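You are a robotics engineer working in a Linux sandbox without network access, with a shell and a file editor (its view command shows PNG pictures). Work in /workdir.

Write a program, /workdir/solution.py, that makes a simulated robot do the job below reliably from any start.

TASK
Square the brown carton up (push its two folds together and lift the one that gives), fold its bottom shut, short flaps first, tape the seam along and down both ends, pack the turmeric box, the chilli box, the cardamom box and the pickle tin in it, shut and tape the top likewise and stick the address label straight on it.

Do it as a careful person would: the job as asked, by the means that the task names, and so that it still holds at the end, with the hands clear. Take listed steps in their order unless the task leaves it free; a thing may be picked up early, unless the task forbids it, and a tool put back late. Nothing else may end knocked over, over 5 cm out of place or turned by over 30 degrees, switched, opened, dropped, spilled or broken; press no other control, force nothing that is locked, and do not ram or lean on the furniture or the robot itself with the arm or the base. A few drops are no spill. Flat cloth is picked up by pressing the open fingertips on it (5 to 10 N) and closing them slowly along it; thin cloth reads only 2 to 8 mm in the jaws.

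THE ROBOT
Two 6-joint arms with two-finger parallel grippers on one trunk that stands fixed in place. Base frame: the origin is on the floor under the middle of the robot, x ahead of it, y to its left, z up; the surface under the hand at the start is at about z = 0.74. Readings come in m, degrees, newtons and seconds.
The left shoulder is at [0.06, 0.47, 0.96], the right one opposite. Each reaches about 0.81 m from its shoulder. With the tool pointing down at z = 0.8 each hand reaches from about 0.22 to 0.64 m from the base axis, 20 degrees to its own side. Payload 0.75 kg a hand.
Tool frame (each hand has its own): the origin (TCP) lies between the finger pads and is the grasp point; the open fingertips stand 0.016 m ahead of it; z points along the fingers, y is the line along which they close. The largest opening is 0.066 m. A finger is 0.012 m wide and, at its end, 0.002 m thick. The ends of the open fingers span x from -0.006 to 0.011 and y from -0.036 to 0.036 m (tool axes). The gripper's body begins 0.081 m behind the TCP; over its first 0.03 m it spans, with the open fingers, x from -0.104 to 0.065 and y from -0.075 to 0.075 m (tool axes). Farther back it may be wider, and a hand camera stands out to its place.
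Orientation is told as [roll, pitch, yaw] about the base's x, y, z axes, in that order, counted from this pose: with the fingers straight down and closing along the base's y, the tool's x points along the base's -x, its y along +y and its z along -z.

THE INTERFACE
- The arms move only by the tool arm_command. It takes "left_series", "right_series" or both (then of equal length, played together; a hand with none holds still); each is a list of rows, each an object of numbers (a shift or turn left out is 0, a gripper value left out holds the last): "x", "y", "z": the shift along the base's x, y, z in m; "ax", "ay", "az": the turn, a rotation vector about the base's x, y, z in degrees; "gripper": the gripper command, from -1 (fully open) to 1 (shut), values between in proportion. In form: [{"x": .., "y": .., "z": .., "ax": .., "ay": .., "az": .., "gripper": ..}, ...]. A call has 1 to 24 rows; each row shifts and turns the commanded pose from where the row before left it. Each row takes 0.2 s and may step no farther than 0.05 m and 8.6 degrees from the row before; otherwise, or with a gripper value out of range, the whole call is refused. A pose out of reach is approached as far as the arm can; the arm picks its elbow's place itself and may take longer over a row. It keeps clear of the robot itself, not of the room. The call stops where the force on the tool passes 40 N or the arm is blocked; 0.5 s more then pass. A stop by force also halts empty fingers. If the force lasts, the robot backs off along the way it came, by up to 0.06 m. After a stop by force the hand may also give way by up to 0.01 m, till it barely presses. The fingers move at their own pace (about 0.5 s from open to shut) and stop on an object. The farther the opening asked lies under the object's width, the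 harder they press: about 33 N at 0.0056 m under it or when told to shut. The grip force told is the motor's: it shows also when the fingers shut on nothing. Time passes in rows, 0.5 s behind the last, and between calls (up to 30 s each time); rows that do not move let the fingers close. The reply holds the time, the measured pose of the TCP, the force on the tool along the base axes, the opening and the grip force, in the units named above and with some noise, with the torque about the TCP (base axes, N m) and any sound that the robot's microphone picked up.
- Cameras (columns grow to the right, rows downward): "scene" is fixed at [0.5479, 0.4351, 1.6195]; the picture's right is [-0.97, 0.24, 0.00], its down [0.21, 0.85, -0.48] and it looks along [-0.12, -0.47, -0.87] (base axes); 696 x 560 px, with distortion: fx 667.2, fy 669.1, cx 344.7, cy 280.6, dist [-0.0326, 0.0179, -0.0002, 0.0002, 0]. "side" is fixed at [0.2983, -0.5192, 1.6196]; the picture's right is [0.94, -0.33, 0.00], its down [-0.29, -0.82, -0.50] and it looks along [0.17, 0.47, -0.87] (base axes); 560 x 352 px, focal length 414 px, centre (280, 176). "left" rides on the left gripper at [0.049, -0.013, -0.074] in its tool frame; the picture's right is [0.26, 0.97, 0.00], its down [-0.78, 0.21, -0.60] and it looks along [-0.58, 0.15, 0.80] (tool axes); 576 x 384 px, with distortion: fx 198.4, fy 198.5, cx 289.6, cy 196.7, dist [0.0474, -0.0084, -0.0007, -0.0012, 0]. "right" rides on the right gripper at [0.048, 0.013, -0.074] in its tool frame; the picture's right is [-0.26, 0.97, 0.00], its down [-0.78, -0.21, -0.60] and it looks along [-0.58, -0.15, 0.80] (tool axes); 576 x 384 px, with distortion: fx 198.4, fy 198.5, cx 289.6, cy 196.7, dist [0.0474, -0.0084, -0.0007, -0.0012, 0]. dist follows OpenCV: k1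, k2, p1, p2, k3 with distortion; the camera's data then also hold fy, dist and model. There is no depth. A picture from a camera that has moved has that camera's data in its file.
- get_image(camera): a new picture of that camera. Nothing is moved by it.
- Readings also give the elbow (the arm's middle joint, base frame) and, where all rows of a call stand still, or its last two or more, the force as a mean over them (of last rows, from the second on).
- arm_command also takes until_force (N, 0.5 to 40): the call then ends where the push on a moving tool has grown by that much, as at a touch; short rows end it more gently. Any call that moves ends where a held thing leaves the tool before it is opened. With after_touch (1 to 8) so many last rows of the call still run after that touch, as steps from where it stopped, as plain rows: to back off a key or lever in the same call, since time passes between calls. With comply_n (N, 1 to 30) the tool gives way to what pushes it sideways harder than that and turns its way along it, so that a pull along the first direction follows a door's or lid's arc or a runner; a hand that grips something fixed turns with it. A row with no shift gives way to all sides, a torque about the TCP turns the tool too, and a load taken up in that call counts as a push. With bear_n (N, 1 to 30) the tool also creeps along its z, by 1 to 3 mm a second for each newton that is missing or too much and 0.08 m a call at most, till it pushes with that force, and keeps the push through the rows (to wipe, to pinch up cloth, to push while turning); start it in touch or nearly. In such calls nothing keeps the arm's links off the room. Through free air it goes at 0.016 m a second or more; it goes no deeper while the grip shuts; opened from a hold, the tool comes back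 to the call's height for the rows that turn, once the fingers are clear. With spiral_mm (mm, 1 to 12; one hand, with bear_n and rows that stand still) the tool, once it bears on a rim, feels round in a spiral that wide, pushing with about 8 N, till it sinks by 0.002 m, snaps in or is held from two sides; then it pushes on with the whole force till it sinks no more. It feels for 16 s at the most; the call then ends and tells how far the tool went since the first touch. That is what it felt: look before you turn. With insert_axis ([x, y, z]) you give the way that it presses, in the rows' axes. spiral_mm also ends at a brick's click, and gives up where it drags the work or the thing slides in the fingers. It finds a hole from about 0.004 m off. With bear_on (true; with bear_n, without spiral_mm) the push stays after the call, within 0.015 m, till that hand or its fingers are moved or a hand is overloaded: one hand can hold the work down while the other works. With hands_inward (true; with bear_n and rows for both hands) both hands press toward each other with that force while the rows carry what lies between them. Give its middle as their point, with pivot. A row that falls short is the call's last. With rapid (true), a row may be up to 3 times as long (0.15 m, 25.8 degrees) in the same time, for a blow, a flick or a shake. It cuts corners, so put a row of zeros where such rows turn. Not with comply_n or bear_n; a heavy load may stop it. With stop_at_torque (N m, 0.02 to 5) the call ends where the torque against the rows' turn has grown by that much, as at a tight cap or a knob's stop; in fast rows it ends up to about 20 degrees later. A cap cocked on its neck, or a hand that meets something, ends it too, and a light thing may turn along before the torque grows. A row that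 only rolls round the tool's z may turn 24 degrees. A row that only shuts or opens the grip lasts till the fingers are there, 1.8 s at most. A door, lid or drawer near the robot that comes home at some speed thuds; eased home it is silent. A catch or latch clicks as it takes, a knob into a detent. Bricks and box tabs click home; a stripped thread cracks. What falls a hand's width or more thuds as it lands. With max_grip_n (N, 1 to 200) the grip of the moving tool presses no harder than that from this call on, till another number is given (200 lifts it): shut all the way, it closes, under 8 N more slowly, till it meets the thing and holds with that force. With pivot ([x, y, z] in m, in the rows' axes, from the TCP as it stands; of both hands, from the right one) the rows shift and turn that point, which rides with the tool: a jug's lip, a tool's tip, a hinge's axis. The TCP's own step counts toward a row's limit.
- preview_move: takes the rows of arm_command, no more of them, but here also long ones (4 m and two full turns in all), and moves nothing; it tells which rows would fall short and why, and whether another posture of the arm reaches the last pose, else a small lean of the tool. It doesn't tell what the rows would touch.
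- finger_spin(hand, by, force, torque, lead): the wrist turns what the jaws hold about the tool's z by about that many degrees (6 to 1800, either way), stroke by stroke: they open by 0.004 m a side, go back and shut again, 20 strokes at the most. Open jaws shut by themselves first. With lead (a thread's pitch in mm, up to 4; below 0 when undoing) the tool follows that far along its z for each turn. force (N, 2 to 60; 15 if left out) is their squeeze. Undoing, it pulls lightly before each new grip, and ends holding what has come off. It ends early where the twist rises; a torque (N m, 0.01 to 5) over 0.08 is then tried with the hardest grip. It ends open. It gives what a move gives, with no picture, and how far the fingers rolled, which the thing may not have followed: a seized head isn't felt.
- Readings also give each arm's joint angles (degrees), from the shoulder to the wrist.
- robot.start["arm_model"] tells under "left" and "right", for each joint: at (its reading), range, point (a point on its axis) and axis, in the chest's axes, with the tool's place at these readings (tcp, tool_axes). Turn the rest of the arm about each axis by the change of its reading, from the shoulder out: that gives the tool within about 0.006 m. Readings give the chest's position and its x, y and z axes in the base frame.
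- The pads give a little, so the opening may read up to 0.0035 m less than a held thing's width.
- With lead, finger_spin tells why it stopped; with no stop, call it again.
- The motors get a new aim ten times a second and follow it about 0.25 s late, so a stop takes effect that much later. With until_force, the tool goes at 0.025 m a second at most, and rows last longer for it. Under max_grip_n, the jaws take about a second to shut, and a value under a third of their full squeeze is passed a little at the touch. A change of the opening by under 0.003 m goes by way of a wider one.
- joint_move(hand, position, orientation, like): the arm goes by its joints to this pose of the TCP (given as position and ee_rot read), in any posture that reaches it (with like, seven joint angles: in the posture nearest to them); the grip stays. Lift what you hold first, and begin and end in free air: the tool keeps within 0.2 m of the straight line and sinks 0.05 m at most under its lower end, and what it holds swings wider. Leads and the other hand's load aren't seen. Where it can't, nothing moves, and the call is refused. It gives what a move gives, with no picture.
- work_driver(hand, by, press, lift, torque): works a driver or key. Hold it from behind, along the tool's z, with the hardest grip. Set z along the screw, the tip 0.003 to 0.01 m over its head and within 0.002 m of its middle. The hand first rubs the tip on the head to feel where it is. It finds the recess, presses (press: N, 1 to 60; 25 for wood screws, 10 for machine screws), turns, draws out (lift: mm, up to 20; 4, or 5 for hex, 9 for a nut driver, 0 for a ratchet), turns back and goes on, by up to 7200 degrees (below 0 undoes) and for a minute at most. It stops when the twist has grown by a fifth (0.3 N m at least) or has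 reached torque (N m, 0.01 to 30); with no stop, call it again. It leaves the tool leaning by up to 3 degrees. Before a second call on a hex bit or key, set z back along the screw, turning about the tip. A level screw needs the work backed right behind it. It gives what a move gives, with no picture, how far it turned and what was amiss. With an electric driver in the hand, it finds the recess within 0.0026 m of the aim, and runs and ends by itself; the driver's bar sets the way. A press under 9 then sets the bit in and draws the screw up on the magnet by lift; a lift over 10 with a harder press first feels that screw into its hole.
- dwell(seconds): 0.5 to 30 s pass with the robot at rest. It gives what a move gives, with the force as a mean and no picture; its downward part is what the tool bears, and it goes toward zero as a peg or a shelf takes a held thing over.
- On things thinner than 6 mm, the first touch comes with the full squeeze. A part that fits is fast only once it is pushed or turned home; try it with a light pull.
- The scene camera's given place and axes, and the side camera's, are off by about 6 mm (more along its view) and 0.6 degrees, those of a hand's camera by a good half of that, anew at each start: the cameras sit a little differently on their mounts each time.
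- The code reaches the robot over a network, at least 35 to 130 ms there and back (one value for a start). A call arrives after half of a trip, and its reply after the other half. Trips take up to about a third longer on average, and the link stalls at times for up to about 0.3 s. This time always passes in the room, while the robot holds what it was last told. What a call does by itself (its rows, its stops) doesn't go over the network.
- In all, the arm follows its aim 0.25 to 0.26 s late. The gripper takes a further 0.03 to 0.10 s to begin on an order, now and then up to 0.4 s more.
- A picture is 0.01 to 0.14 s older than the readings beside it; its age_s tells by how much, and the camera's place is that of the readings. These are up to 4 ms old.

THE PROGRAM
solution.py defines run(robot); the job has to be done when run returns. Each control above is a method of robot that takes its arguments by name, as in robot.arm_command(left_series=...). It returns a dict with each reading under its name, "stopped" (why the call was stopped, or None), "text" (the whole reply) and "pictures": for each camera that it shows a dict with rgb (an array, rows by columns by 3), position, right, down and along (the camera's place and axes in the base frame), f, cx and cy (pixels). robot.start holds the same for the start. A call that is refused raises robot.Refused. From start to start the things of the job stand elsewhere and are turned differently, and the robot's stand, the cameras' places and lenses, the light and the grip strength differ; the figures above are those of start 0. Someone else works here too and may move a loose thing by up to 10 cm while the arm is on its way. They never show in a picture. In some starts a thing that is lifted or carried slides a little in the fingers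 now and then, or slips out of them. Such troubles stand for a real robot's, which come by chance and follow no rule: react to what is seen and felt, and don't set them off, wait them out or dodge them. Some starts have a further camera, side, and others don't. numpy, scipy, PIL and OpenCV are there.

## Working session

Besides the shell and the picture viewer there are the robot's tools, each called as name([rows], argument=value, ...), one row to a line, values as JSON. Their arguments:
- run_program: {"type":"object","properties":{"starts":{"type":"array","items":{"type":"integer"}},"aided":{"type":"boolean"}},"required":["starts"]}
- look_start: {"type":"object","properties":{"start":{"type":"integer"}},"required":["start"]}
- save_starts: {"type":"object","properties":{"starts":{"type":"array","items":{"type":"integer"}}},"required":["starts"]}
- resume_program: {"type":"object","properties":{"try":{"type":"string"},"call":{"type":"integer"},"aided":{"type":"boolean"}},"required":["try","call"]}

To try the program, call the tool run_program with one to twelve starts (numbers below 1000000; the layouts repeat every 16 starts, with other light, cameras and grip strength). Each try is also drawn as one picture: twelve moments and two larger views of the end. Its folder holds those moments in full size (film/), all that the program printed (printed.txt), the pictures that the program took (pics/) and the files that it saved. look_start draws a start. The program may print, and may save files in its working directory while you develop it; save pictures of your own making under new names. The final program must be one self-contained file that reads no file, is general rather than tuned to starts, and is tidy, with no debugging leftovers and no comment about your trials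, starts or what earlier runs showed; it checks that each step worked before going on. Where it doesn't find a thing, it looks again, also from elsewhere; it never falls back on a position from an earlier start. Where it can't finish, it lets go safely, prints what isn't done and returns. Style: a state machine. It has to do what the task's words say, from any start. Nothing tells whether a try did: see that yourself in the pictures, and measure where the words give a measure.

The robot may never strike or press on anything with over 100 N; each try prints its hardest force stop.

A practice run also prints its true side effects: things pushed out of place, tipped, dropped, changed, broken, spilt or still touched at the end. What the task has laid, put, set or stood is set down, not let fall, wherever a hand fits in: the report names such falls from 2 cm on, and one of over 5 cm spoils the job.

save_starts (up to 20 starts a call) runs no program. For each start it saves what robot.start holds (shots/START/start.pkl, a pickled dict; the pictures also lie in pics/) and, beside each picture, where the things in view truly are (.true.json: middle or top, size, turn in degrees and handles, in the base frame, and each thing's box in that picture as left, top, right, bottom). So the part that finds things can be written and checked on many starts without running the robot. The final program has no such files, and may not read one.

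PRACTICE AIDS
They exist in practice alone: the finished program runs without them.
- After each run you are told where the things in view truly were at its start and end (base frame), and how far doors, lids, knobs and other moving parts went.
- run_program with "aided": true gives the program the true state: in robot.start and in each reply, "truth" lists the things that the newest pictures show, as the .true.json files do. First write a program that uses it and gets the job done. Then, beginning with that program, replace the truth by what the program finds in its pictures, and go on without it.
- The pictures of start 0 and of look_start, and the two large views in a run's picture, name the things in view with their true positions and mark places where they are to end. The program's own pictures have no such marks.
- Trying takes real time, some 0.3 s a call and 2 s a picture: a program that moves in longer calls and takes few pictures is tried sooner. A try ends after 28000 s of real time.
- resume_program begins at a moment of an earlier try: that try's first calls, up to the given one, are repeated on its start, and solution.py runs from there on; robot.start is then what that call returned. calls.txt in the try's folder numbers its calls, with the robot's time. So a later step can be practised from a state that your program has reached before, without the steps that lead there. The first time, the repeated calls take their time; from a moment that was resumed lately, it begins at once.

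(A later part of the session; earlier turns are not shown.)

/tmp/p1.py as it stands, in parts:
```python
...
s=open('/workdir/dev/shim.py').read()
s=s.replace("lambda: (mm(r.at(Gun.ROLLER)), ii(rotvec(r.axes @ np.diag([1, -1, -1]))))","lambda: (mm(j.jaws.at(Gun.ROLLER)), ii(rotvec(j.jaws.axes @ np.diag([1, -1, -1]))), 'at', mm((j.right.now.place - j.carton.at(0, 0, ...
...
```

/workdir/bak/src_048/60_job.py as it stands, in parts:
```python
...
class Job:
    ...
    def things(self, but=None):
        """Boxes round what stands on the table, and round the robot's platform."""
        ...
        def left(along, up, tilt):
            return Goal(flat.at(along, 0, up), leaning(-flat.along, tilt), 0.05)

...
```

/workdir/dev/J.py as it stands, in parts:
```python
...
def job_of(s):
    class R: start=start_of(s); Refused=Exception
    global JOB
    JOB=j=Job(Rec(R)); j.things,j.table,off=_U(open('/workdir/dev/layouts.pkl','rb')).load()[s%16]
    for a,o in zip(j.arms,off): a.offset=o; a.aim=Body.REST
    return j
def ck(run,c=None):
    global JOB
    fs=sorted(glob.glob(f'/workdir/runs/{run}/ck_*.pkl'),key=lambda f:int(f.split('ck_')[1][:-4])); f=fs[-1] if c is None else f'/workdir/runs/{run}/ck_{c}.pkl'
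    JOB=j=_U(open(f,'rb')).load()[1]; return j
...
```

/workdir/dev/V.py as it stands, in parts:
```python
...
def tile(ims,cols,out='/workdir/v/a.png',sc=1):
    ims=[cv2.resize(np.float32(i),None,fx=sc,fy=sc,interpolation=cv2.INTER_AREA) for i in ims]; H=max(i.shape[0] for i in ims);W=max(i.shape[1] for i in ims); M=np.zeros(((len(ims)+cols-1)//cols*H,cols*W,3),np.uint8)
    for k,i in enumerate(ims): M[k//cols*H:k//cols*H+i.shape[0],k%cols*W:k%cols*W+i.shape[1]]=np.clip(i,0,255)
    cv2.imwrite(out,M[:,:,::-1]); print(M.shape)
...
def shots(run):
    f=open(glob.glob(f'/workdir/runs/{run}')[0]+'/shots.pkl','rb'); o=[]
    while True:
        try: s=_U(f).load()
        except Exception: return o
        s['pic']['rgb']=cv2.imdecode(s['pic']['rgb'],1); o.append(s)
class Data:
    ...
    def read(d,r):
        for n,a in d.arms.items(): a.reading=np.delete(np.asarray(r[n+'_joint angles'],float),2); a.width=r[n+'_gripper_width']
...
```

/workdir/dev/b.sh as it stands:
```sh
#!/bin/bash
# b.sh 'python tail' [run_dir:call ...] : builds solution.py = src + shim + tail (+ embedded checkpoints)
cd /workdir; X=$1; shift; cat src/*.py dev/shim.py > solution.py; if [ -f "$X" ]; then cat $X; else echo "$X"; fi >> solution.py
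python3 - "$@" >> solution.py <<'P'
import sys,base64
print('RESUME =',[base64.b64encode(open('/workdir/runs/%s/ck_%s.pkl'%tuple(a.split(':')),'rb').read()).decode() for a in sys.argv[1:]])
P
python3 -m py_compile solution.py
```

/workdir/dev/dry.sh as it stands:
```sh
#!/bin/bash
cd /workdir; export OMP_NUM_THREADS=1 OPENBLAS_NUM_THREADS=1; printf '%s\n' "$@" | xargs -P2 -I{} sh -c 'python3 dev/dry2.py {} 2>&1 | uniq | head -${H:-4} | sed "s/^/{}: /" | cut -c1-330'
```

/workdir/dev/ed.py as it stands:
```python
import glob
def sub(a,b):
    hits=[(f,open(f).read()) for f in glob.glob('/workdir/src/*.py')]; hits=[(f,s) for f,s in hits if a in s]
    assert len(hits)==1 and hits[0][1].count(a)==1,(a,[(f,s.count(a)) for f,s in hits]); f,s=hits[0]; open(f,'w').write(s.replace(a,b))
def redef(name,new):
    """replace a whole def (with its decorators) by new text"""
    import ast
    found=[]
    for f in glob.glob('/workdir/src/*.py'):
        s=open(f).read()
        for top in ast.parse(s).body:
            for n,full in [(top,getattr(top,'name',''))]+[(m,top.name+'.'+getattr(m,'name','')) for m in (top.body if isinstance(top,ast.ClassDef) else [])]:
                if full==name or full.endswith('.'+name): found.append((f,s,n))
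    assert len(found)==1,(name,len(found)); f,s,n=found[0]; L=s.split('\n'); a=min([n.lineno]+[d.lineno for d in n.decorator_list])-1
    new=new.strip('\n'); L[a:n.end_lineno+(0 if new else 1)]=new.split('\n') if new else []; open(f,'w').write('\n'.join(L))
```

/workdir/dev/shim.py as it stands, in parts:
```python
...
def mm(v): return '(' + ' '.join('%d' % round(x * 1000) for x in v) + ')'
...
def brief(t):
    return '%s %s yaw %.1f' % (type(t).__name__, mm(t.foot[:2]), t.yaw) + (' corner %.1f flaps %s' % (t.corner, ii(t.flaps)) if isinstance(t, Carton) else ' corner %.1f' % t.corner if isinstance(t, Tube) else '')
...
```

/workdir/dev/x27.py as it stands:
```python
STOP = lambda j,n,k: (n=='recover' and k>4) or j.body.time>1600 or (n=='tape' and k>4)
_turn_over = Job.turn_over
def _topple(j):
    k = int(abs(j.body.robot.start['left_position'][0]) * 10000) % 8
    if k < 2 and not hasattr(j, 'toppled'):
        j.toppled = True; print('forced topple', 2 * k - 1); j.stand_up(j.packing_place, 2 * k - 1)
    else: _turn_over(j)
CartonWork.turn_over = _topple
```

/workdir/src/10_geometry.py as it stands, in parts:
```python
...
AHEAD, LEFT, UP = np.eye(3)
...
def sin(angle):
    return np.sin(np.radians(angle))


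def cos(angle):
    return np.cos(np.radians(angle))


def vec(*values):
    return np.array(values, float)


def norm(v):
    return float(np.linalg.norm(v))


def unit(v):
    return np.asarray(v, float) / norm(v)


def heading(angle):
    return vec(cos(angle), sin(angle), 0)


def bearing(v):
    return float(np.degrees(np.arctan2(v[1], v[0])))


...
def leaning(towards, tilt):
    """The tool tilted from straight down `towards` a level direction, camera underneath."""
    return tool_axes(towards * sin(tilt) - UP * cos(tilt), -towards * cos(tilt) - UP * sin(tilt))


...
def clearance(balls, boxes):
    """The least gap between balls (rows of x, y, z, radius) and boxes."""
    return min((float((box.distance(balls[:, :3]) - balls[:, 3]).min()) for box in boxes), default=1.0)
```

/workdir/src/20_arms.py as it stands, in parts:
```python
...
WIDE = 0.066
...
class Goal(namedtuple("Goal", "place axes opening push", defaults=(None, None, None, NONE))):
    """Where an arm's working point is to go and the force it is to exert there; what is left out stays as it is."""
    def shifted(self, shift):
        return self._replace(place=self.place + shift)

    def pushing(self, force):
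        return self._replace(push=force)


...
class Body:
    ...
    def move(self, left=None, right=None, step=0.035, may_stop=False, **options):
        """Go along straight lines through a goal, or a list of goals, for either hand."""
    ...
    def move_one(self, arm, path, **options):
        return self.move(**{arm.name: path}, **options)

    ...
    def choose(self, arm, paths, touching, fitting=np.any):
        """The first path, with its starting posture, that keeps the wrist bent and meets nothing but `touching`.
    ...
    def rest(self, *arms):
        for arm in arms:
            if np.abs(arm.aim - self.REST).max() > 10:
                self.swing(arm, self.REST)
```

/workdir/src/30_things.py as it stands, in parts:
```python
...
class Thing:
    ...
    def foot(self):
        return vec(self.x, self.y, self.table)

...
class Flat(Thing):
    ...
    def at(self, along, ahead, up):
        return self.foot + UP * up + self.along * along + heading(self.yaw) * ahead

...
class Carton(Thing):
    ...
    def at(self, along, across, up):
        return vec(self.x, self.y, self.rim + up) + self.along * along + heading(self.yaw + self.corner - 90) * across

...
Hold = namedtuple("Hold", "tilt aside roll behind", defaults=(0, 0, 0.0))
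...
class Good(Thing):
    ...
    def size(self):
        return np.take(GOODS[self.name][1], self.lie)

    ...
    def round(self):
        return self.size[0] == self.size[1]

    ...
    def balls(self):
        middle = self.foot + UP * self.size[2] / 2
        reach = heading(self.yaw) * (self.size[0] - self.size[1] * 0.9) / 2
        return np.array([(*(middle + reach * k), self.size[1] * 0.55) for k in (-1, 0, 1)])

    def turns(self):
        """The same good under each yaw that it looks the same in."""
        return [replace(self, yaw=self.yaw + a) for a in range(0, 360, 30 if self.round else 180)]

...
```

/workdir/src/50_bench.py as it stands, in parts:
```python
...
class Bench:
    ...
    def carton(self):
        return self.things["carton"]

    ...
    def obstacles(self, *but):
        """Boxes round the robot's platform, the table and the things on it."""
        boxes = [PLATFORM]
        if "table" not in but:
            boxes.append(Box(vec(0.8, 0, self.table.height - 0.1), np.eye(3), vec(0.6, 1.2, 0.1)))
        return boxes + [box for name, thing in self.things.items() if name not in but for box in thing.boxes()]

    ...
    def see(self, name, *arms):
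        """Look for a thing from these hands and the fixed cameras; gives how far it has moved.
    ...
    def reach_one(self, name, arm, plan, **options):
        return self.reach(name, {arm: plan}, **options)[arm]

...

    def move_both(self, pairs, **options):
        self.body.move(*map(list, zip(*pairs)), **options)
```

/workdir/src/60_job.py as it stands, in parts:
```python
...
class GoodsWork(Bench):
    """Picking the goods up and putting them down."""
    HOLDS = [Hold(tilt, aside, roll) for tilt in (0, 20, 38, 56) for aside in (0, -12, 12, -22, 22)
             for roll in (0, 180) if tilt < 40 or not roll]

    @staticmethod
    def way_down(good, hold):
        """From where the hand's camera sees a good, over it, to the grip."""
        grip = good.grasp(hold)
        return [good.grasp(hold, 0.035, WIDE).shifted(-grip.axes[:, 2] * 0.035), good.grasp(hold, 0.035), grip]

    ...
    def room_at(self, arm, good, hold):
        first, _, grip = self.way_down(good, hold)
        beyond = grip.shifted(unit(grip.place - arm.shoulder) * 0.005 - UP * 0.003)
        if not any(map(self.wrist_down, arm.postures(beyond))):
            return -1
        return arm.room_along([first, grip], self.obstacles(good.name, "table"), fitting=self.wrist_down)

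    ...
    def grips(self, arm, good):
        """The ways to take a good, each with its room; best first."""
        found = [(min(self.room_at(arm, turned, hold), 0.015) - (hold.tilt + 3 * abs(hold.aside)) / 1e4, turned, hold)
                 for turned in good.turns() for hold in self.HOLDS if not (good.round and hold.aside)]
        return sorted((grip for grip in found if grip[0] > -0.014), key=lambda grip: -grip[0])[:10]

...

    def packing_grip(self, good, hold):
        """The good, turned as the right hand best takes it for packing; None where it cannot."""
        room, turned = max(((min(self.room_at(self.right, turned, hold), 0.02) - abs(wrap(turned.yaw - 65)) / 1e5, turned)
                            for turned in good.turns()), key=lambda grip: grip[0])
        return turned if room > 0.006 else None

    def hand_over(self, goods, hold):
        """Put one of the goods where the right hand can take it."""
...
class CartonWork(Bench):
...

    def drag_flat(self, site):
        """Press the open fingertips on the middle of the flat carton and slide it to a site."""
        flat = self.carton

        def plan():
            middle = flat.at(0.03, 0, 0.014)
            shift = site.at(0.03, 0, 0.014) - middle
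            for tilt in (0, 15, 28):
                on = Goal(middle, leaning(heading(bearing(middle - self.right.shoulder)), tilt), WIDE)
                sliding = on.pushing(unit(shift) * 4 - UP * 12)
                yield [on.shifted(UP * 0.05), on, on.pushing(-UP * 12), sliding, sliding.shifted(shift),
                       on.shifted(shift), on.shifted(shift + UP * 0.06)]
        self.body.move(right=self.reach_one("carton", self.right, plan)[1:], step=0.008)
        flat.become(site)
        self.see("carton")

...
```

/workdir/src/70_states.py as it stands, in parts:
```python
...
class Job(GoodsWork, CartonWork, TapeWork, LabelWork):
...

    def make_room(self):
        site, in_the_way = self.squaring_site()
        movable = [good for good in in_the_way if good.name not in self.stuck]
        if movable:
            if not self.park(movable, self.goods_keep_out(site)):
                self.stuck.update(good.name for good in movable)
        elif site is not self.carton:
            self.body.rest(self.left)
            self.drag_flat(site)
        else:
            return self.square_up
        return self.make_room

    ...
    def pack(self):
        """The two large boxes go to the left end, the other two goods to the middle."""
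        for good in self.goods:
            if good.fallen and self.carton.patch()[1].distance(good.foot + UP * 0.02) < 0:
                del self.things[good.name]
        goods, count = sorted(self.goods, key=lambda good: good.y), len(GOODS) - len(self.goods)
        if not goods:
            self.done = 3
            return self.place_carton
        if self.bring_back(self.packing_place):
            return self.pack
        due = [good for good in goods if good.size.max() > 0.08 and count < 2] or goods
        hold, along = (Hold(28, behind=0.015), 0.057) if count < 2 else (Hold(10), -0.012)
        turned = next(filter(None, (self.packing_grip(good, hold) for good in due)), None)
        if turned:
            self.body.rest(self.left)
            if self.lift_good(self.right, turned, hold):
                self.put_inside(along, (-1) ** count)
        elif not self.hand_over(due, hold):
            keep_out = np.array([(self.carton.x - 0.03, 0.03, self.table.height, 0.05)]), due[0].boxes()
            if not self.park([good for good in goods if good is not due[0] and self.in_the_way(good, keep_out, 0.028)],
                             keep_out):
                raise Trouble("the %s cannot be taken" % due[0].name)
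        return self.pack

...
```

```bash
cd /workdir && cat > /tmp/a.py <<'E'
exec(open('/workdir/dev/J.py').read())
for c in (77,410):
    j=ck('068_start39',c); print([(n,brief(t)) for n,t in j.things.items()])
    g=j.things['pickle tin']
    for arm in j.arms:
        print(arm.name,[(round(r*1000),int(t.yaw),tuple(h)) for r,t,h in sorted([(j.room_at(arm,t,h),t,h) for t in g.turns() for h in j.HOLDS+[Hold(65),Hold(47)] if not h.aside],key=lambda x:-x[0])[:5]])
E
python3 /tmp/a.py; ls runs/068_start39/film
```

```text
[('carton', 'Flat (400 -242) yaw -9.7'), ('feeder', 'Feeder (580 165) yaw -17.9'), ('gun', 'Gun (478 -645) yaw -2.4'), ('turmeric box', 'Good (398 243) yaw -76.3'), ('chilli box', 'Good (375 132) yaw 26.7'), ('pickle tin', 'Good (644 -22) yaw 0.0'), ('cardamom box', 'Good (490 282) yaw -23.6')]
left [(-1000, 0, (0, 0, 0, 0.0)), (-1000, 0, (0, 0, 180, 0.0)), (-1000, 0, (20, 0, 0, 0.0)), (-1000, 0, (20, 0, 180, 0.0)), (-1000, 0, (38, 0, 0, 0.0))]
right [(-1000, 0, (0, 0, 0, 0.0)), (-1000, 0, (0, 0, 180, 0.0)), (-1000, 0, (20, 0, 0, 0.0)), (-1000, 0, (20, 0, 180, 0.0)), (-1000, 0, (38, 0, 0, 0.0))]
[('carton', 'Carton (440 -219) yaw -1.6 corner 93.1 flaps [0 0 0 1]'), ('feeder', 'Feeder (580 165) yaw -17.9'), ('pickle tin', 'Good (644 -22) yaw 0.0'), ('gun', 'Gun (479 -646) yaw -2.6')]
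left [(-1000, 0, (0, 0, 0, 0.0)), (-1000, 0, (0, 0, 180, 0.0)), (-1000, 0, (20, 0, 0, 0.0)), (-1000, 0, (20, 0, 180, 0.0)), (-1000, 0, (38, 0, 0, 0.0))]
right [(-1000, 0, (0, 0, 0, 0.0)), (-1000, 0, (0, 0, 180, 0.0)), (-1000, 0, (20, 0, 0, 0.0)), (-1000, 0, (20, 0, 180, 0.0)), (-1000, 0, (38, 0, 0, 0.0))]
00_0s.png
01_66s.png
02_131s.png
03_217s.png
04_323s.png
05_429s.png
06_549s.png
07_648s.png
08_713s.png
09_752s.png
10_790s.png
11_804s.png
```

```bash
cd /workdir && python3 - <<'E'
exec(open('/workdir/dev/J.py').read())
S=shots('068_start39'); ims=[[s for s in S if s['call']<=c and s['camera']=='scene'][-1]['pic']['rgb'][60:460,60:620] for c in (42,434)]
tile(ims,2)
E
```

```text
(400, 1120, 3)
```

View /workdir/v/a.png

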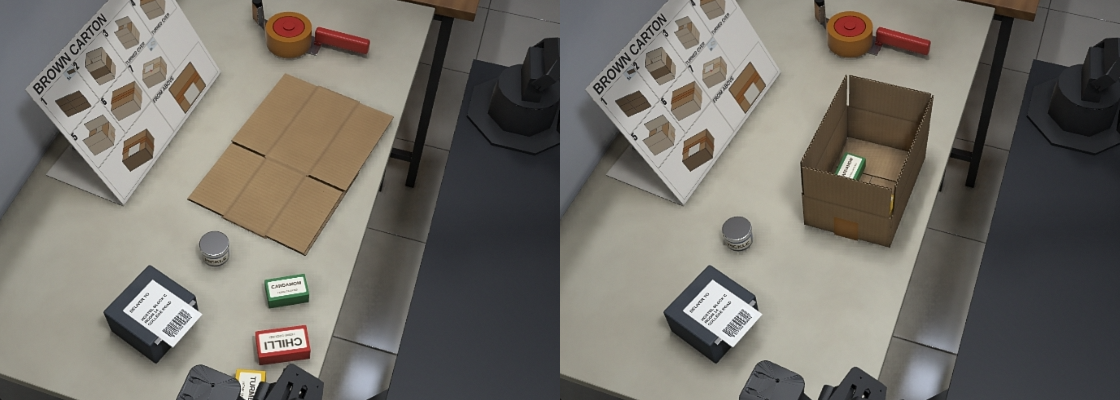

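```bash
cd /workdir && cat > /tmp/a.py <<'E'
exec(open('/workdir/dev/J.py').read())
GoodsWork.HOLDS=[Hold(t,a,r) for t in (0,20,38,46,51) for a in (0,-12,12,-22,22) for r in (0,180) if t<40 or not r]
tot=bad=far=0
for s in range(16):
    j=job_of(s); o=[]
    for g in j.goods:
        n=b=f=0
        for a in range(0,360,20):
          for d in (.07,.1):
            t=replace(g,x=g.x+d*cos(a),y=g.y+d*sin(a))
            if clearance(t.balls(),j.obstacles(g.name,'table'))<.015 or t.x<j.table.near+.04 or t.y>j.table.left-.04: continue
            n+=1
            dl=norm((t.foot-j.left.shoulder)[:2])
            if dl<.56: continue
            ok=[any(j.room_at(arm,u,h)>-.01 for u in t.turns() for h in j.HOLDS[::-1] if not(t.round and h.aside)) for arm in j.arms]
            b+=not any(ok); f+=not ok[0]
        tot+=1; bad+=b/max(n,1); far+=f/max(n,1)
        if b or f: o.append('%s %s yaw %d none %d noleft %d of %d'%(g.name[:4],mm(g.foot[:2]),g.yaw,b,f,n))
    print(s,o)
print(bad/tot,far/tot)
E
python3 /tmp/a.py
```

```text
0 []
1 []
2 []
3 []
4 ['card (548 29) yaw 81 none 4 noleft 4 of 7']
5 []
6 ['card (528 137) yaw 35 none 1 noleft 1 of 10']
7 ['pick (561 -14) yaw 0 none 8 noleft 9 of 16']
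8 []
9 []
10 []
11 []
12 []
13 []
14 []
15 ['card (559 115) yaw 73 none 9 noleft 9 of 16']
0.027092633928571426 0.028069196428571426
```

```bash
cd /workdir && cat > /tmp/e.py <<'E'
exec(open('/workdir/dev/ed.py').read())
sub("(0, 20, 38, 56)","(0, 20, 38, 48)")
sub('''    def move_both(self, pairs, **options):
        self.body.move(*map(list, zip(*pairs)), **options)
''','''    def move_both(self, pairs, **options):
        self.body.move(*map(list, zip(*pairs)), **options)

    def ways_to_drag(self, name, arm, shift):
        """Ways to press the fingertips on the flat carton or a good, and to slide it over the table."""
        thing = self.things[name]
        place, tilts, opening, press = ((thing.at(0.03, 0, 0.014), (0, 15, 28), WIDE, 12) if name == "carton" else
                                        (thing.foot + vec(-0.01, 0, thing.size[2] + 0.004), range(30, 62, 3), 0.015, 9))
        for tilt in tilts:
            on = Goal(place, leaning(heading(bearing(place - arm.shoulder)), tilt), opening)
            sliding = on.pushing((unit(shift) / 3 - UP) * press)
            yield [on.shifted(UP * 0.05), on, on.pushing(-UP * press), sliding, sliding.shifted(shift),
                   on.shifted(shift), on.shifted(shift + UP * 0.06)]

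    def drag(self, name, arm, shift):
        thing = self.things[name]
        self.body.move_one(arm, self.reach_one(name, arm, partial(self.ways_to_drag, name, arm, shift))[1:], step=0.008)
        thing.x, thing.y, _ = thing.foot + shift
        self.see(name)
''')
redef('drag_flat','')
sub("self.drag_flat(site)",'self.drag("carton", self.right, site.foot - self.carton.foot)')
sub('''    def packing_grip(self, good, hold):''','''    def draw_near(self):
        """Drag a good nearer that lies too far off for the left hand to grip; tells whether there was one."""
        for good in [good for good in self.goods if good.x > 0.565 and not self.grips(self.left, good)]:
            for (arm, other), way in product((self.arms, self.arms[::-1]), (180, 150, 210, 120)):
                shift = heading(way) * 0.05
                if (clearance(good.balls() + (*shift, 0), self.obstacles(good.name, "table")) > 0.01
                        and self.body.choose(arm, self.ways_to_drag(good.name, arm, shift), good.name)):
                    self.body.rest(other)
                    self.drag(good.name, arm, shift)
                    return True
        return False

    def packing_grip(self, good, hold):''')
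sub('''    def make_room(self):
''','''    def make_room(self):
        if self.draw_near():
            return self.make_room
''')
sub("elif not self.hand_over(due, hold):","elif not self.hand_over(due, hold) and not self.draw_near():")
E
python3 /tmp/e.py; cat >> dev/x27.py <<'E'
_dn = GoodsWork.draw_near
def _far(j):
    g = max(j.goods, key=lambda g: g.x)
    if not hasattr(j, 'pushed') and g.x > .545:
        j.pushed = True
        for d, a in product((.085, .07), (0, -20, 20, -40)):
            for arm in j.arms:
                if clearance(g.balls() + (*heading(a) * d, 0), j.obstacles(g.name, 'table')) > .01 and j.body.choose(arm, j.ways_to_drag(g.name, arm, heading(a) * d), g.name):
                    print('forced away', g.name, arm.name, d, a); j.drag(g.name, arm, heading(a) * d); j.body.rest(arm); return True
    j.pushed = True
    return _dn(j)
GoodsWork.draw_near = _far
E
dev/b.sh dev/x27.py; H=3 dev/dry.sh $(seq 64 79) | grep -v "dry ok\|halted\|is done"; grep -h "drag:" /tmp/dry/{68,71,79}/log.txt | cut -c1-110
```

```text
67: forced away pickle tin left 0.085 0
68: forced away cardamom box left 0.085 0
69: forced away pickle tin left 0.085 0
71: forced away pickle tin right 0.085 0
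77: forced away pickle tin left 0.085 0
77: forced topple 1
79: forced away cardamom box left 0.085 0
   a 43 drag:1314 l (538 29 823) e(0 0 0) [40 44 74 0 20 -2] 4.2s
   m 48 drag:1314 | l (623 29 833) e(0 0 0) F[-1 0 0] w15.0 q5=36 T-0.02
   a 54 drag:1314 l (623 29 823) e(0 0 0) [36 59 43 0 34 -2] 4.4s
   m 59 drag:1314 | l (573 29 833) e(0 0 0) F[-1 0 0] w15.0 q5=25 T-0.02
   a 64 drag:1314 l (573 29 823) e(0 0 0) [38 54 49 0 43 -2] 1.2s
   m 69 drag:1314 | l (523 29 833) e(0 0 0) F[-1 0 0] w15.0 q5=35 T-0.02
   a 101 drag:1314 r (509 -274 803) e(0 0 0) [23 37 82 -2 60 5] 3.4s
   m 107 drag:1314 | r (449 -214 813) e(0 0 0) F[0 0 0] w66.0 q5=57 T-0.02
   a 44 drag:1314 r (551 -14 835) e(0 0 0) [42 45 77 1 10 0] 5.8s
   m 49 drag:1314 | r (636 -16 851) e(1 -2 6) F[0 0 -1] w15.0 q5=25 T0.02
   a 55 drag:1314 r (636 -14 835) e(0 0 0) [38 59 48 1 24 0] 4.4s
   m 60 drag:1314 | r (586 -14 845) e(0 0 0) F[0 0 -1] w15.0 q5=16 T0.02
   a 66 drag:1314 l (586 -14 835) e(0 0 0) [43 58 43 0 38 -1] 4.6s
   m 71 drag:1314 | l (536 -14 845) e(0 0 0) F[0 0 0] w15.0 q5=29 T0.04
   a 101 drag:1314 r (489 -295 803) e(0 0 0) [22 33 90 1 56 0] 3.2s
   m 107 drag:1314 | r (409 -215 813) e(0 0 0) F[0 0 -1] w66.0 q5=53 T0.00
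   a 43 drag:1314 l (549 115 824) e(0 0 0) [35 39 80 1 28 0] 3.8s
   m 48 drag:1314 | l (634 115 834) e(0 0 0) F[0 0 0] w15.0 q5=43 T-0.00
   a 54 drag:1314 l (634 115 824) e(0 0 0) [31 54 50 1 42 0] 4.2s
   m 59 drag:1314 | l (584 115 834) e(0 0 0) F[0 0 0] w15.0 q5=34 T-0.00
```

```bash
cd /workdir && python3 - <<'E'
exec(open('/workdir/dev/ed.py').read())
sub("good.x > 0.565","good.x > 0.55")
E
sed -i 's/10000) % 8/10000) % 7/; s/g.x > .545/g.x > .547/' dev/x27.py; dev/b.sh dev/x27.py; rm -rf bak/src_072; cp -r src bak/src_072; cp solution.py /tmp/sol_mc.py
```

```text
(no output)
```

run_program(starts=[47,48,49,50,51,52,53,54,55,57,59,61], aided=true)

```text
start 47: the program ran to its end; ended at 999 s after 707 calls; force stops 0; side effects: none; picture: runs/072_start47/film.png
truly, at the start (base frame, m): brown carton middle [0.403, -0.124, 0.742], turned -78.0 degrees; turmeric box middle [0.382, 0.075, 0.757], turned 25.0 degrees; brown carton inside top [0.359, -0.133, 0.828], turned -78.0 degrees; chilli box middle [0.39, 0.241, 0.757], turned -168.0 degrees; cardamom box middle [0.561, 0.114, 0.755], turned 73.0 degrees; pickle tin middle [0.496, 0.277, 0.761], turned -88.0 degrees; address label middle [0.593, 0.254, 0.815], turned -94.0 degrees; brown carton left bottom flap middle [0.308, -0.108, 0.749], turned to 0.0 degrees (shut 90.0, open 0.0); brown carton left wall middle [0.396, -0.09, 0.749], turned to 2.0 degrees (shut 90.0, open 0.0); brown carton front bottom flap middle [0.311, -0.143, 0.742], turned to 0.0 degrees (shut 90.0, open 0.0); brown carton left top flap middle [0.484, -0.072, 0.749], turned to 0.0 degrees (shut 90.0, open 0.0); brown carton front top flap middle [0.495, -0.106, 0.742], turned to 0.0 degrees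 (shut 90.0, open 0.0); brown carton back bottom flap middle [0.345, -0.31, 0.752], turned to 0.0 degrees (shut 90.0, open 0.0); brown carton back wall middle [0.437, -0.291, 0.752], turned to 178.0 degrees (shut 90.0, open 0.0); label feeder middle [0.619, 0.253, 0.777], turned -94.0 degrees; brown carton right bottom flap middle [0.356, -0.343, 0.745], turned to -0.0 degrees (shut 90.0, open 0.0)
truly, at the end (base frame, m): brown carton middle [0.516, -0.104, 0.792], turned -65.0 degrees; address label middle [0.401, -0.162, 0.845], turned -155.0 degrees; brown carton right top flap middle [0.471, -0.215, 0.838], turned to 91.3 degrees (shut 90.0, open 0.0); brown carton back top flap middle [0.401, -0.164, 0.843], turned to 90.1 degrees (shut 90.0, open 0.0)
truly, parts that move: brown carton left bottom flap turns from 90 (shut) to 0 (open) degrees: 0 at the start, 0 to 94.4 on the way, 89.7 at the end; brown carton left wall turns from 90 (shut) to 0 (open) degrees: 2 at the start, 2 to 135 on the way, 88.2 at the end; brown carton front bottom flap turns from 90 (shut) to 0 (open) degrees: 0 at the start, 0 to 90.3 on the way, 90 at the end; brown carton left top flap turns from 90 (shut) to 0 (open) degrees: 0 at the start, 0 to 94.5 on the way, 89.9 at the end; brown carton front top flap turns from 90 (shut) to 0 (open) degrees: 0 at the start, -0.7 to 90.3 on the way, 90.2 at the end; brown carton back bottom flap turns from 90 (shut) to 0 (open) degrees: 0 at the start, 0 to 90.3 on the way, 90 at the end; brown carton back wall turns from 90 (shut) to 0 (open) degrees: 178 at the start, 45 to 178 on the way, 91.8 at the end; brown carton right bottom flap turns from 90 (shut) to 0 (open) degrees: -0 at the start, -0 to 172 on the way, 89.7 at the end
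forced away cardamom box left 0.085 0
Trouble in make_room: the cardamom box is not in sight.
The job is done.

start 48: the program ran to its end; ended at 1092 s after 724 calls; force stops 0; side effects: none; picture: runs/072_start48/film.png
truly, at the start (base frame, m): brown carton middle [0.446, -0.085, 0.742], turned -90.0 degrees; turmeric box middle [0.313, 0.108, 0.757], turned -90.0 degrees; brown carton inside top [0.401, -0.085, 0.828], turned -90.0 degrees; chilli box middle [0.371, 0.229, 0.757], turned -142.0 degrees; cardamom box middle [0.453, 0.101, 0.755], turned 70.0 degrees; pickle tin middle [0.473, 0.26, 0.761], turned 174.0 degrees; address label middle [0.566, 0.165, 0.815], turned -90.0 degrees; brown carton left bottom flap middle [0.356, -0.05, 0.749], turned to 0.0 degrees (shut 90.0, open 0.0); brown carton front bottom flap middle [0.352, -0.085, 0.742], turned to 0.0 degrees (shut 90.0, open 0.0); brown carton back bottom flap middle [0.352, -0.255, 0.752], turned to 0.0 degrees (shut 90.0, open 0.0); brown carton left wall middle [0.446, -0.05, 0.749], turned to 2.0 degrees (shut 90.0, open 0.0); label feeder middle [0.592, 0.165, 0.777], turned -90.0 degrees; brown carton back wall middle [0.446, -0.255, 0.752], turned to 178.0 degrees (shut 90.0, open 0.0); brown carton right bottom flap middle [0.356, -0.29, 0.745], turned to -0.0 degrees (shut 90.0, open 0.0); brown carton right wall middle [0.446, -0.29, 0.745], turned to 2.0 degrees (shut 90.0, open 0.0); brown carton left top flap middle [0.536, -0.05, 0.749], turned to 0.0 degrees (shut 90.0, open 0.0)
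truly, at the end (base frame, m): brown carton middle [0.503, -0.102, 0.792], turned -64.0 degrees; address label middle [0.389, -0.163, 0.845], turned -155.0 degrees; brown carton right top flap middle [0.458, -0.214, 0.838], turned to 91.1 degrees (shut 90.0, open 0.0); brown carton back top flap middle [0.388, -0.164, 0.843], turned to 90.1 degrees (shut 90.0, open 0.0); red tape gun middle [0.452, -0.507, 0.769], turned 8.0 degrees
truly, parts that move: brown carton left bottom flap turns from 90 (shut) to 0 (open) degrees: 0 at the start, 0 to 94 on the way, 89.7 at the end; brown carton front bottom flap turns from 90 (shut) to 0 (open) degrees: 0 at the start, -0.4 to 90.3 on the way, 90 at the end; brown carton back bottom flap turns from 90 (shut) to 0 (open) degrees: 0 at the start, -0.9 to 90.3 on the way, 90 at the end; brown carton left wall turns from 90 (shut) to 0 (open) degrees: 2 at the start, 2 to 135 on the way, 87.7 at the end; brown carton back wall turns from 90 (shut) to 0 (open) degrees: 178 at the start, 45 to 178 on the way, 92.3 at the end; brown carton right bottom flap turns from 90 (shut) to 0 (open) degrees: -0 at the start, -0 to 172 on the way, 89.7 at the end; brown carton right wall turns from 90 (shut) to 0 (open) degrees: 2 at the start, 2 to 135 on the way, 87.7 at the end; brown carton left top flap turns from 90 (shut) to 0 (open) degrees: 0 at the start, 0 to 94.2 on the way, 89.9 at the end
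forced topple 1
Trouble in check_turn: the carton is not in sight.
The job is done.

start 49: the program ran to its end; ended at 1026 s after 728 calls; force stops 0; side effects: none; picture: runs/072_start49/film.png
truly, at the start (base frame, m): brown carton middle [0.46, -0.231, 0.742], turned -92.0 degrees; turmeric box middle [0.382, 0.225, 0.757], turned -31.0 degrees; brown carton inside top [0.415, -0.229, 0.828], turned -92.0 degrees; chilli box middle [0.388, 0.072, 0.757], turned 30.0 degrees; cardamom box middle [0.539, 0.222, 0.755], turned 149.0 degrees; pickle tin middle [0.383, -0.047, 0.761], turned 126.0 degrees; address label middle [0.578, 0.038, 0.815], turned -89.0 degrees; brown carton left bottom flap middle [0.371, -0.192, 0.749], turned to 0.0 degrees (shut 90.0, open 0.0); brown carton front bottom flap middle [0.366, -0.227, 0.742], turned to 0.0 degrees (shut 90.0, open 0.0); brown carton left wall middle [0.461, -0.195, 0.749], turned to 2.0 degrees (shut 90.0, open 0.0); brown carton left top flap middle [0.551, -0.199, 0.749], turned to 0.0 degrees (shut 90.0, open 0.0); brown carton back bottom flap middle [0.359, -0.397, 0.752], turned to 0.0 degrees (shut 90.0, open 0.0); brown carton front top flap middle [0.554, -0.234, 0.742], turned to 0.0 degrees (shut 90.0, open 0.0); label feeder middle [0.604, 0.039, 0.777], turned -89.0 degrees; brown carton back wall middle [0.453, -0.4, 0.752], turned to 178.0 degrees (shut 90.0, open 0.0); brown carton right bottom flap middle [0.362, -0.432, 0.745], turned to -0.0 degrees (shut 90.0, open 0.0)
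truly, at the end (base frame, m): brown carton middle [0.512, -0.108, 0.792], turned -64.0 degrees; address label middle [0.396, -0.168, 0.845], turned -155.0 degrees; brown carton right top flap middle [0.468, -0.218, 0.839], turned to 90.5 degrees (shut 90.0, open 0.0); brown carton back top flap middle [0.396, -0.168, 0.843], turned to 90.2 degrees (shut 90.0, open 0.0)
truly, parts that move: brown carton left bottom flap turns from 90 (shut) to 0 (open) degrees: 0 at the start, 0 to 94.9 on the way, 89.7 at the end; brown carton front bottom flap turns from 90 (shut) to 0 (open) degrees: 0 at the start, -0.3 to 90.3 on the way, 90 at the end; brown carton left wall turns from 90 (shut) to 0 (open) degrees: 2 at the start, 2 to 135 on the way, 88.4 at the end; brown carton left top flap turns from 90 (shut) to 0 (open) degrees: 0 at the start, 0 to 94.3 on the way, 89.9 at the end; brown carton back bottom flap turns from 90 (shut) to 0 (open) degrees: 0 at the start, 0 to 90.3 on the way, 90 at the end; brown carton front top flap turns from 90 (shut) to 0 (open) degrees: 0 at the start, -0.2 to 90.3 on the way, 90.2 at the end; brown carton back wall turns from 90 (shut) to 0 (open) degrees: 178 at the start, 45 to 178 on the way, 91.6 at the end; brown carton right bottom flap turns from 90 (shut) to 0 (open) degrees: -0 at the start, -0 to 172 on the way, 89.7 at the end
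forced topple 1
The job is done.

start 50: the program ran to its end; ended at 694 s after 429 calls; force stops 0; side effects: none; picture: runs/072_start50/film.png
truly, at the start (base frame, m): brown carton middle [0.496, -0.185, 0.742], turned -90.0 degrees; turmeric box middle [0.35, -0.007, 0.757], turned 166.0 degrees; brown carton inside top [0.451, -0.185, 0.828], turned -90.0 degrees; chilli box middle [0.399, 0.149, 0.757], turned -157.0 degrees; cardamom box middle [0.501, 0.02, 0.755], turned -80.0 degrees; pickle tin middle [0.51, 0.212, 0.761], turned 25.0 degrees; address label middle [0.616, 0.065, 0.815], turned -90.0 degrees; brown carton left bottom flap middle [0.406, -0.15, 0.749], turned to 0.0 degrees (shut 90.0, open 0.0); brown carton front bottom flap middle [0.402, -0.185, 0.742], turned to 0.0 degrees (shut 90.0, open 0.0); brown carton left wall middle [0.496, -0.15, 0.749], turned to 2.0 degrees (shut 90.0, open 0.0); brown carton back bottom flap middle [0.402, -0.355, 0.752], turned to 0.0 degrees (shut 90.0, open 0.0); brown carton back wall middle [0.496, -0.355, 0.752], turned to 178.0 degrees (shut 90.0, open 0.0); brown carton left top flap middle [0.586, -0.15, 0.749], turned to 0.0 degrees (shut 90.0, open 0.0); brown carton front top flap middle [0.59, -0.185, 0.742], turned to 0.0 degrees (shut 90.0, open 0.0); brown carton back top flap middle [0.59, -0.355, 0.752], turned to 0.0 degrees (shut 90.0, open 0.0); label feeder middle [0.642, 0.065, 0.777], turned -90.0 degrees
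truly, at the end (base frame, m): brown carton middle [0.476, -0.217, 0.915], turned -89.0 degrees; turmeric box middle [0.351, 0.244, 0.757], turned 166.0 degrees; chilli box middle [0.399, 0.149, 0.757], turned -157.0 degrees; cardamom box middle [0.501, 0.02, 0.755], turned -80.0 degrees; pickle tin middle [0.51, 0.212, 0.761], turned 25.0 degrees; address label middle [0.616, 0.065, 0.815], turned -90.0 degrees; brown carton left top flap middle [0.383, -0.1, 0.828], turned to 1.5 degrees (shut 90.0, open 0.0); brown carton left wall middle [0.473, -0.097, 0.828], turned to 88.2 degrees (shut 90.0, open 0.0); brown carton right wall middle [0.478, -0.341, 0.829], turned to 88.2 degrees (shut 90.0, open 0.0); brown carton right top flap middle [0.388, -0.343, 0.829], turned to -0.0 degrees (shut 90.0, open 0.0); brown carton front top flap middle [0.382, -0.219, 0.915], turned to 0.5 degrees (shut 90.0, open 0.0); brown carton left bottom flap middle [0.521, -0.14, 0.83], turned to 89.9 degrees (shut 90.0, open 0.0); brown carton front bottom flap middle [0.526, -0.216, 0.872], turned to 90.2 degrees (shut 90.0, open 0.0); brown carton back bottom flap middle [0.526, -0.221, 0.785], turned to 90.2 degrees (shut 90.0, open 0.0); brown carton back wall middle [0.476, -0.222, 0.742], turned to 91.8 degrees (shut 90.0, open 0.0); brown carton back top flap middle [0.382, -0.224, 0.742], turned to -0.0 degrees (shut 90.0, open 0.0)
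truly, parts that move: brown carton left bottom flap turns from 90 (shut) to 0 (open) degrees: 0 at the start, 0 to 94 on the way, 89.9 at the end; brown carton front bottom flap turns from 90 (shut) to 0 (open) degrees: 0 at the start, -0.8 to 90.3 on the way, 90.2 at the end; brown carton left wall turns from 90 (shut) to 0 (open) degrees: 2 at the start, 2 to 135 on the way, 88.2 at the end; brown carton back bottom flap turns from 90 (shut) to 0 (open) degrees: 0 at the start, 0 to 90.3 on the way, 90.2 at the end; brown carton back wall turns from 90 (shut) to 0 (open) degrees: 178 at the start, 45 to 178 on the way, 91.8 at the end; brown carton left top flap turns from 90 (shut) to 0 (open) degrees: 0 at the start, 0 to 1.5 on the way, 1.5 at the end; brown carton front top flap turns from 90 (shut) to 0 (open) degrees: 0 at the start, 0 to 0.6 on the way, 0.5 at the end; brown carton back top flap turns from 90 (shut) to 0 (open) degrees: 0 at the start, -0.1 to 0.4 on the way, -0 at the end
forced topple 1
Trouble in check_turn: the carton is not in sight.
Trouble in check_turn: the carton is not in sight.
Trouble in check_turn: the carton is not in sight.
Trouble in check_turn: the carton is not in sight.
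Trouble in check_turn: the carton is not in sight.
halted

start 51: the program ran to its end; ended at 449 s after 284 calls; force stops 2, the hardest at 48 N; side effects: none; picture: runs/072_start51/film.png
truly, at the start (base frame, m): brown carton middle [0.509, -0.007, 0.742], turned -90.0 degrees; turmeric box middle [0.318, 0.113, 0.757], turned -31.0 degrees; brown carton inside top [0.464, -0.007, 0.828], turned -90.0 degrees; chilli box middle [0.377, 0.314, 0.757], turned -90.0 degrees; cardamom box middle [0.412, 0.184, 0.755], turned -91.0 degrees; pickle tin middle [0.616, 0.351, 0.761], turned -14.0 degrees; address label middle [0.539, 0.225, 0.815], turned -91.0 degrees; brown carton front bottom flap middle [0.415, -0.007, 0.742], turned to 0.0 degrees (shut 90.0, open 0.0); brown carton back bottom flap middle [0.417, -0.177, 0.752], turned to 0.0 degrees (shut 90.0, open 0.0); brown carton left bottom flap middle [0.419, 0.028, 0.749], turned to 0.0 degrees (shut 90.0, open 0.0); brown carton left wall middle [0.509, 0.028, 0.749], turned to 2.0 degrees (shut 90.0, open 0.0); brown carton back wall middle [0.511, -0.177, 0.752], turned to 178.0 degrees (shut 90.0, open 0.0); brown carton front top flap middle [0.603, -0.006, 0.742], turned to 0.0 degrees (shut 90.0, open 0.0); brown carton left top flap middle [0.599, 0.029, 0.749], turned to 0.0 degrees (shut 90.0, open 0.0); brown carton back top flap middle [0.604, -0.176, 0.752], turned to 0.0 degrees (shut 90.0, open 0.0); label feeder middle [0.565, 0.225, 0.777], turned -91.0 degrees
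truly, at the end (base frame, m): brown carton middle [0.358, -0.081, 0.742], turned -61.0 degrees; turmeric box middle [0.29, 0.373, 0.757], turned -105.0 degrees; brown carton inside top [0.319, -0.103, 0.828], turned -61.0 degrees; chilli box middle [0.377, 0.314, 0.757], turned -90.0 degrees; cardamom box middle [0.329, 0.217, 0.755], turned 138.0 degrees; pickle tin middle [0.701, 0.348, 0.761], turned -14.0 degrees; address label middle [0.54, 0.225, 0.815], turned -91.0 degrees; brown carton left wall middle [0.329, -0.027, 0.805], turned to 45.2 degrees (shut 90.0, open 0.0); brown carton right wall middle [0.444, -0.241, 0.803], turned to 45.2 degrees (shut 90.0, open 0.0); brown carton left top flap middle [0.407, 0.016, 0.806], turned to -0.7 degrees (shut 90.0, open 0.0); brown carton right bottom flap middle [0.365, -0.284, 0.802], turned to -0.3 degrees (shut 90.0, open 0.0); brown carton left bottom flap middle [0.25, -0.07, 0.805], turned to 0.4 degrees (shut 90.0, open 0.0); brown carton back wall middle [0.415, -0.187, 0.866], turned to 134.8 degrees (shut 90.0, open 0.0); brown carton right top flap middle [0.523, -0.197, 0.803], turned to 0.8 degrees (shut 90.0, open 0.0); brown carton back bottom flap middle [0.333, -0.231, 0.866], turned to 0.6 degrees (shut 90.0, open 0.0); brown carton back top flap middle [0.497, -0.142, 0.866], turned to -0.2 degrees (shut 90.0, open 0.0)
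truly, parts that move: brown carton front bottom flap turns from 90 (shut) to 0 (open) degrees: 0 at the start, -0.3 to 1.1 on the way, 1.1 at the end; brown carton back bottom flap turns from 90 (shut) to 0 (open) degrees: 0 at the start, 0 to 0.7 on the way, 0.6 at the end; brown carton left bottom flap turns from 90 (shut) to 0 (open) degrees: 0 at the start, 0 to 0.4 on the way, 0.4 at the end; brown carton left wall turns from 90 (shut) to 0 (open) degrees: 2 at the start, 2 to 135 on the way, 45.2 at the end; brown carton back wall turns from 90 (shut) to 0 (open) degrees: 178 at the start, 45 to 178 on the way, 134.8 at the end; brown carton front top flap turns from 90 (shut) to 0 (open) degrees: 0 at the start, 0 to 1 on the way, 1 at the end; brown carton left top flap turns from 90 (shut) to 0 (open) degrees: 0 at the start, -0.8 to 0 on the way, -0.7 at the end; brown carton back top flap turns from 90 (shut) to 0 (open) degrees: 0 at the start, -0.3 to 0.1 on the way, -0.2 at the end
forced away pickle tin left 0.085 0
Trouble in square_up: a move was stopped.
Trouble in square_up: a move was stopped.
Trouble in stand: the carton is not in sight.
Trouble in square_up: a move leads out of reach.
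Trouble in square_up: a move leads out of reach.
halted

start 52: the program ran to its end; ended at 1017 s after 743 calls; force stops 0; side effects: none; picture: runs/072_start52/film.png
truly, at the start (base frame, m): turmeric box middle [0.446, 0.02, 0.757], turned -6.0 degrees; brown carton inside top [0.47, -0.183, 0.828], turned -94.0 degrees; chilli box middle [0.438, 0.157, 0.757], turned 25.0 degrees; cardamom box middle [0.547, 0.028, 0.755], turned -98.0 degrees; pickle tin middle [0.507, 0.291, 0.761], turned -64.0 degrees; address label middle [0.657, 0.147, 0.815], turned -63.0 degrees; brown carton left bottom flap middle [0.427, -0.145, 0.749], turned to 0.0 degrees (shut 90.0, open 0.0); brown carton front bottom flap middle [0.421, -0.18, 0.742], turned to 0.0 degrees (shut 90.0, open 0.0); brown carton left wall middle [0.516, -0.151, 0.749], turned to 2.0 degrees (shut 90.0, open 0.0); brown carton back bottom flap middle [0.41, -0.35, 0.752], turned to 0.0 degrees (shut 90.0, open 0.0); brown carton right bottom flap middle [0.412, -0.385, 0.745], turned to -0.0 degrees (shut 90.0, open 0.0); label feeder middle [0.68, 0.159, 0.777], turned -63.0 degrees; brown carton back wall middle [0.503, -0.356, 0.752], turned to 178.0 degrees (shut 90.0, open 0.0); brown carton left top flap middle [0.606, -0.157, 0.749], turned to 0.0 degrees (shut 90.0, open 0.0); brown carton front top flap middle [0.608, -0.192, 0.742], turned to 0.0 degrees (shut 90.0, open 0.0); brown carton right wall middle [0.501, -0.391, 0.745], turned to 2.0 degrees (shut 90.0, open 0.0)
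truly, at the end (base frame, m): brown carton middle [0.514, -0.103, 0.792], turned -65.0 degrees; address label middle [0.398, -0.16, 0.845], turned -158.0 degrees; brown carton right top flap middle [0.469, -0.215, 0.838], turned to 91.2 degrees (shut 90.0, open 0.0); brown carton back top flap middle [0.399, -0.164, 0.843], turned to 90.2 degrees (shut 90.0, open 0.0)
truly, parts that move: brown carton left bottom flap turns from 90 (shut) to 0 (open) degrees: 0 at the start, 0 to 94.6 on the way, 89.7 at the end; brown carton front bottom flap turns from 90 (shut) to 0 (open) degrees: 0 at the start, -0.8 to 90.3 on the way, 90 at the end; brown carton left wall turns from 90 (shut) to 0 (open) degrees: 2 at the start, 2 to 135 on the way, 88 at the end; brown carton back bottom flap turns from 90 (shut) to 0 (open) degrees: 0 at the start, -0.9 to 90.3 on the way, 90 at the end; brown carton right bottom flap turns from 90 (shut) to 0 (open) degrees: -0 at the start, -0 to 172 on the way, 89.7 at the end; brown carton back wall turns from 90 (shut) to 0 (open) degrees: 178 at the start, 45 to 178 on the way, 92 at the end; brown carton left top flap turns from 90 (shut) to 0 (open) degrees: 0 at the start, 0 to 94.5 on the way, 89.9 at the end; brown carton front top flap turns from 90 (shut) to 0 (open) degrees: 0 at the start, -0.1 to 90.3 on the way, 90.2 at the end
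forced away cardamom box left 0.085 0
The job is done.

start 53: the program ran to its end; ended at 1493 s after 958 calls; force stops 0; side effects: none; picture: runs/072_start53/film.png
truly, at the start (base frame, m): brown carton middle [0.531, -0.216, 0.742], turned -98.0 degrees; turmeric box middle [0.413, -0.015, 0.757], turned 93.0 degrees; brown carton inside top [0.487, -0.21, 0.828], turned -98.0 degrees; chilli box middle [0.358, 0.141, 0.757], turned -142.0 degrees; cardamom box middle [0.497, 0.106, 0.755], turned 18.0 degrees; pickle tin middle [0.574, 0.2, 0.761], turned 134.0 degrees; address label middle [0.616, 0.065, 0.815], turned -90.0 degrees; brown carton left bottom flap middle [0.447, -0.169, 0.749], turned to 0.0 degrees (shut 90.0, open 0.0); brown carton front bottom flap middle [0.438, -0.203, 0.742], turned to 0.0 degrees (shut 90.0, open 0.0); brown carton left wall middle [0.536, -0.181, 0.749], turned to 2.0 degrees (shut 90.0, open 0.0); brown carton back bottom flap middle [0.415, -0.371, 0.752], turned to 0.0 degrees (shut 90.0, open 0.0); brown carton right bottom flap middle [0.414, -0.407, 0.745], turned to -0.0 degrees (shut 90.0, open 0.0); brown carton back wall middle [0.508, -0.384, 0.752], turned to 178.0 degrees (shut 90.0, open 0.0); brown carton left top flap middle [0.625, -0.194, 0.749], turned to 0.0 degrees (shut 90.0, open 0.0); brown carton right wall middle [0.503, -0.419, 0.745], turned to 2.0 degrees (shut 90.0, open 0.0); brown carton front top flap middle [0.624, -0.229, 0.742], turned to 0.0 degrees (shut 90.0, open 0.0)
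truly, at the end (base frame, m): brown carton middle [0.512, -0.1, 0.792], turned -61.0 degrees; address label middle [0.396, -0.156, 0.845], turned -152.0 degrees; brown carton right top flap middle [0.474, -0.214, 0.836], turned to 94.7 degrees (shut 90.0, open 0.0); brown carton back top flap middle [0.401, -0.168, 0.843], turned to 90.2 degrees (shut 90.0, open 0.0)
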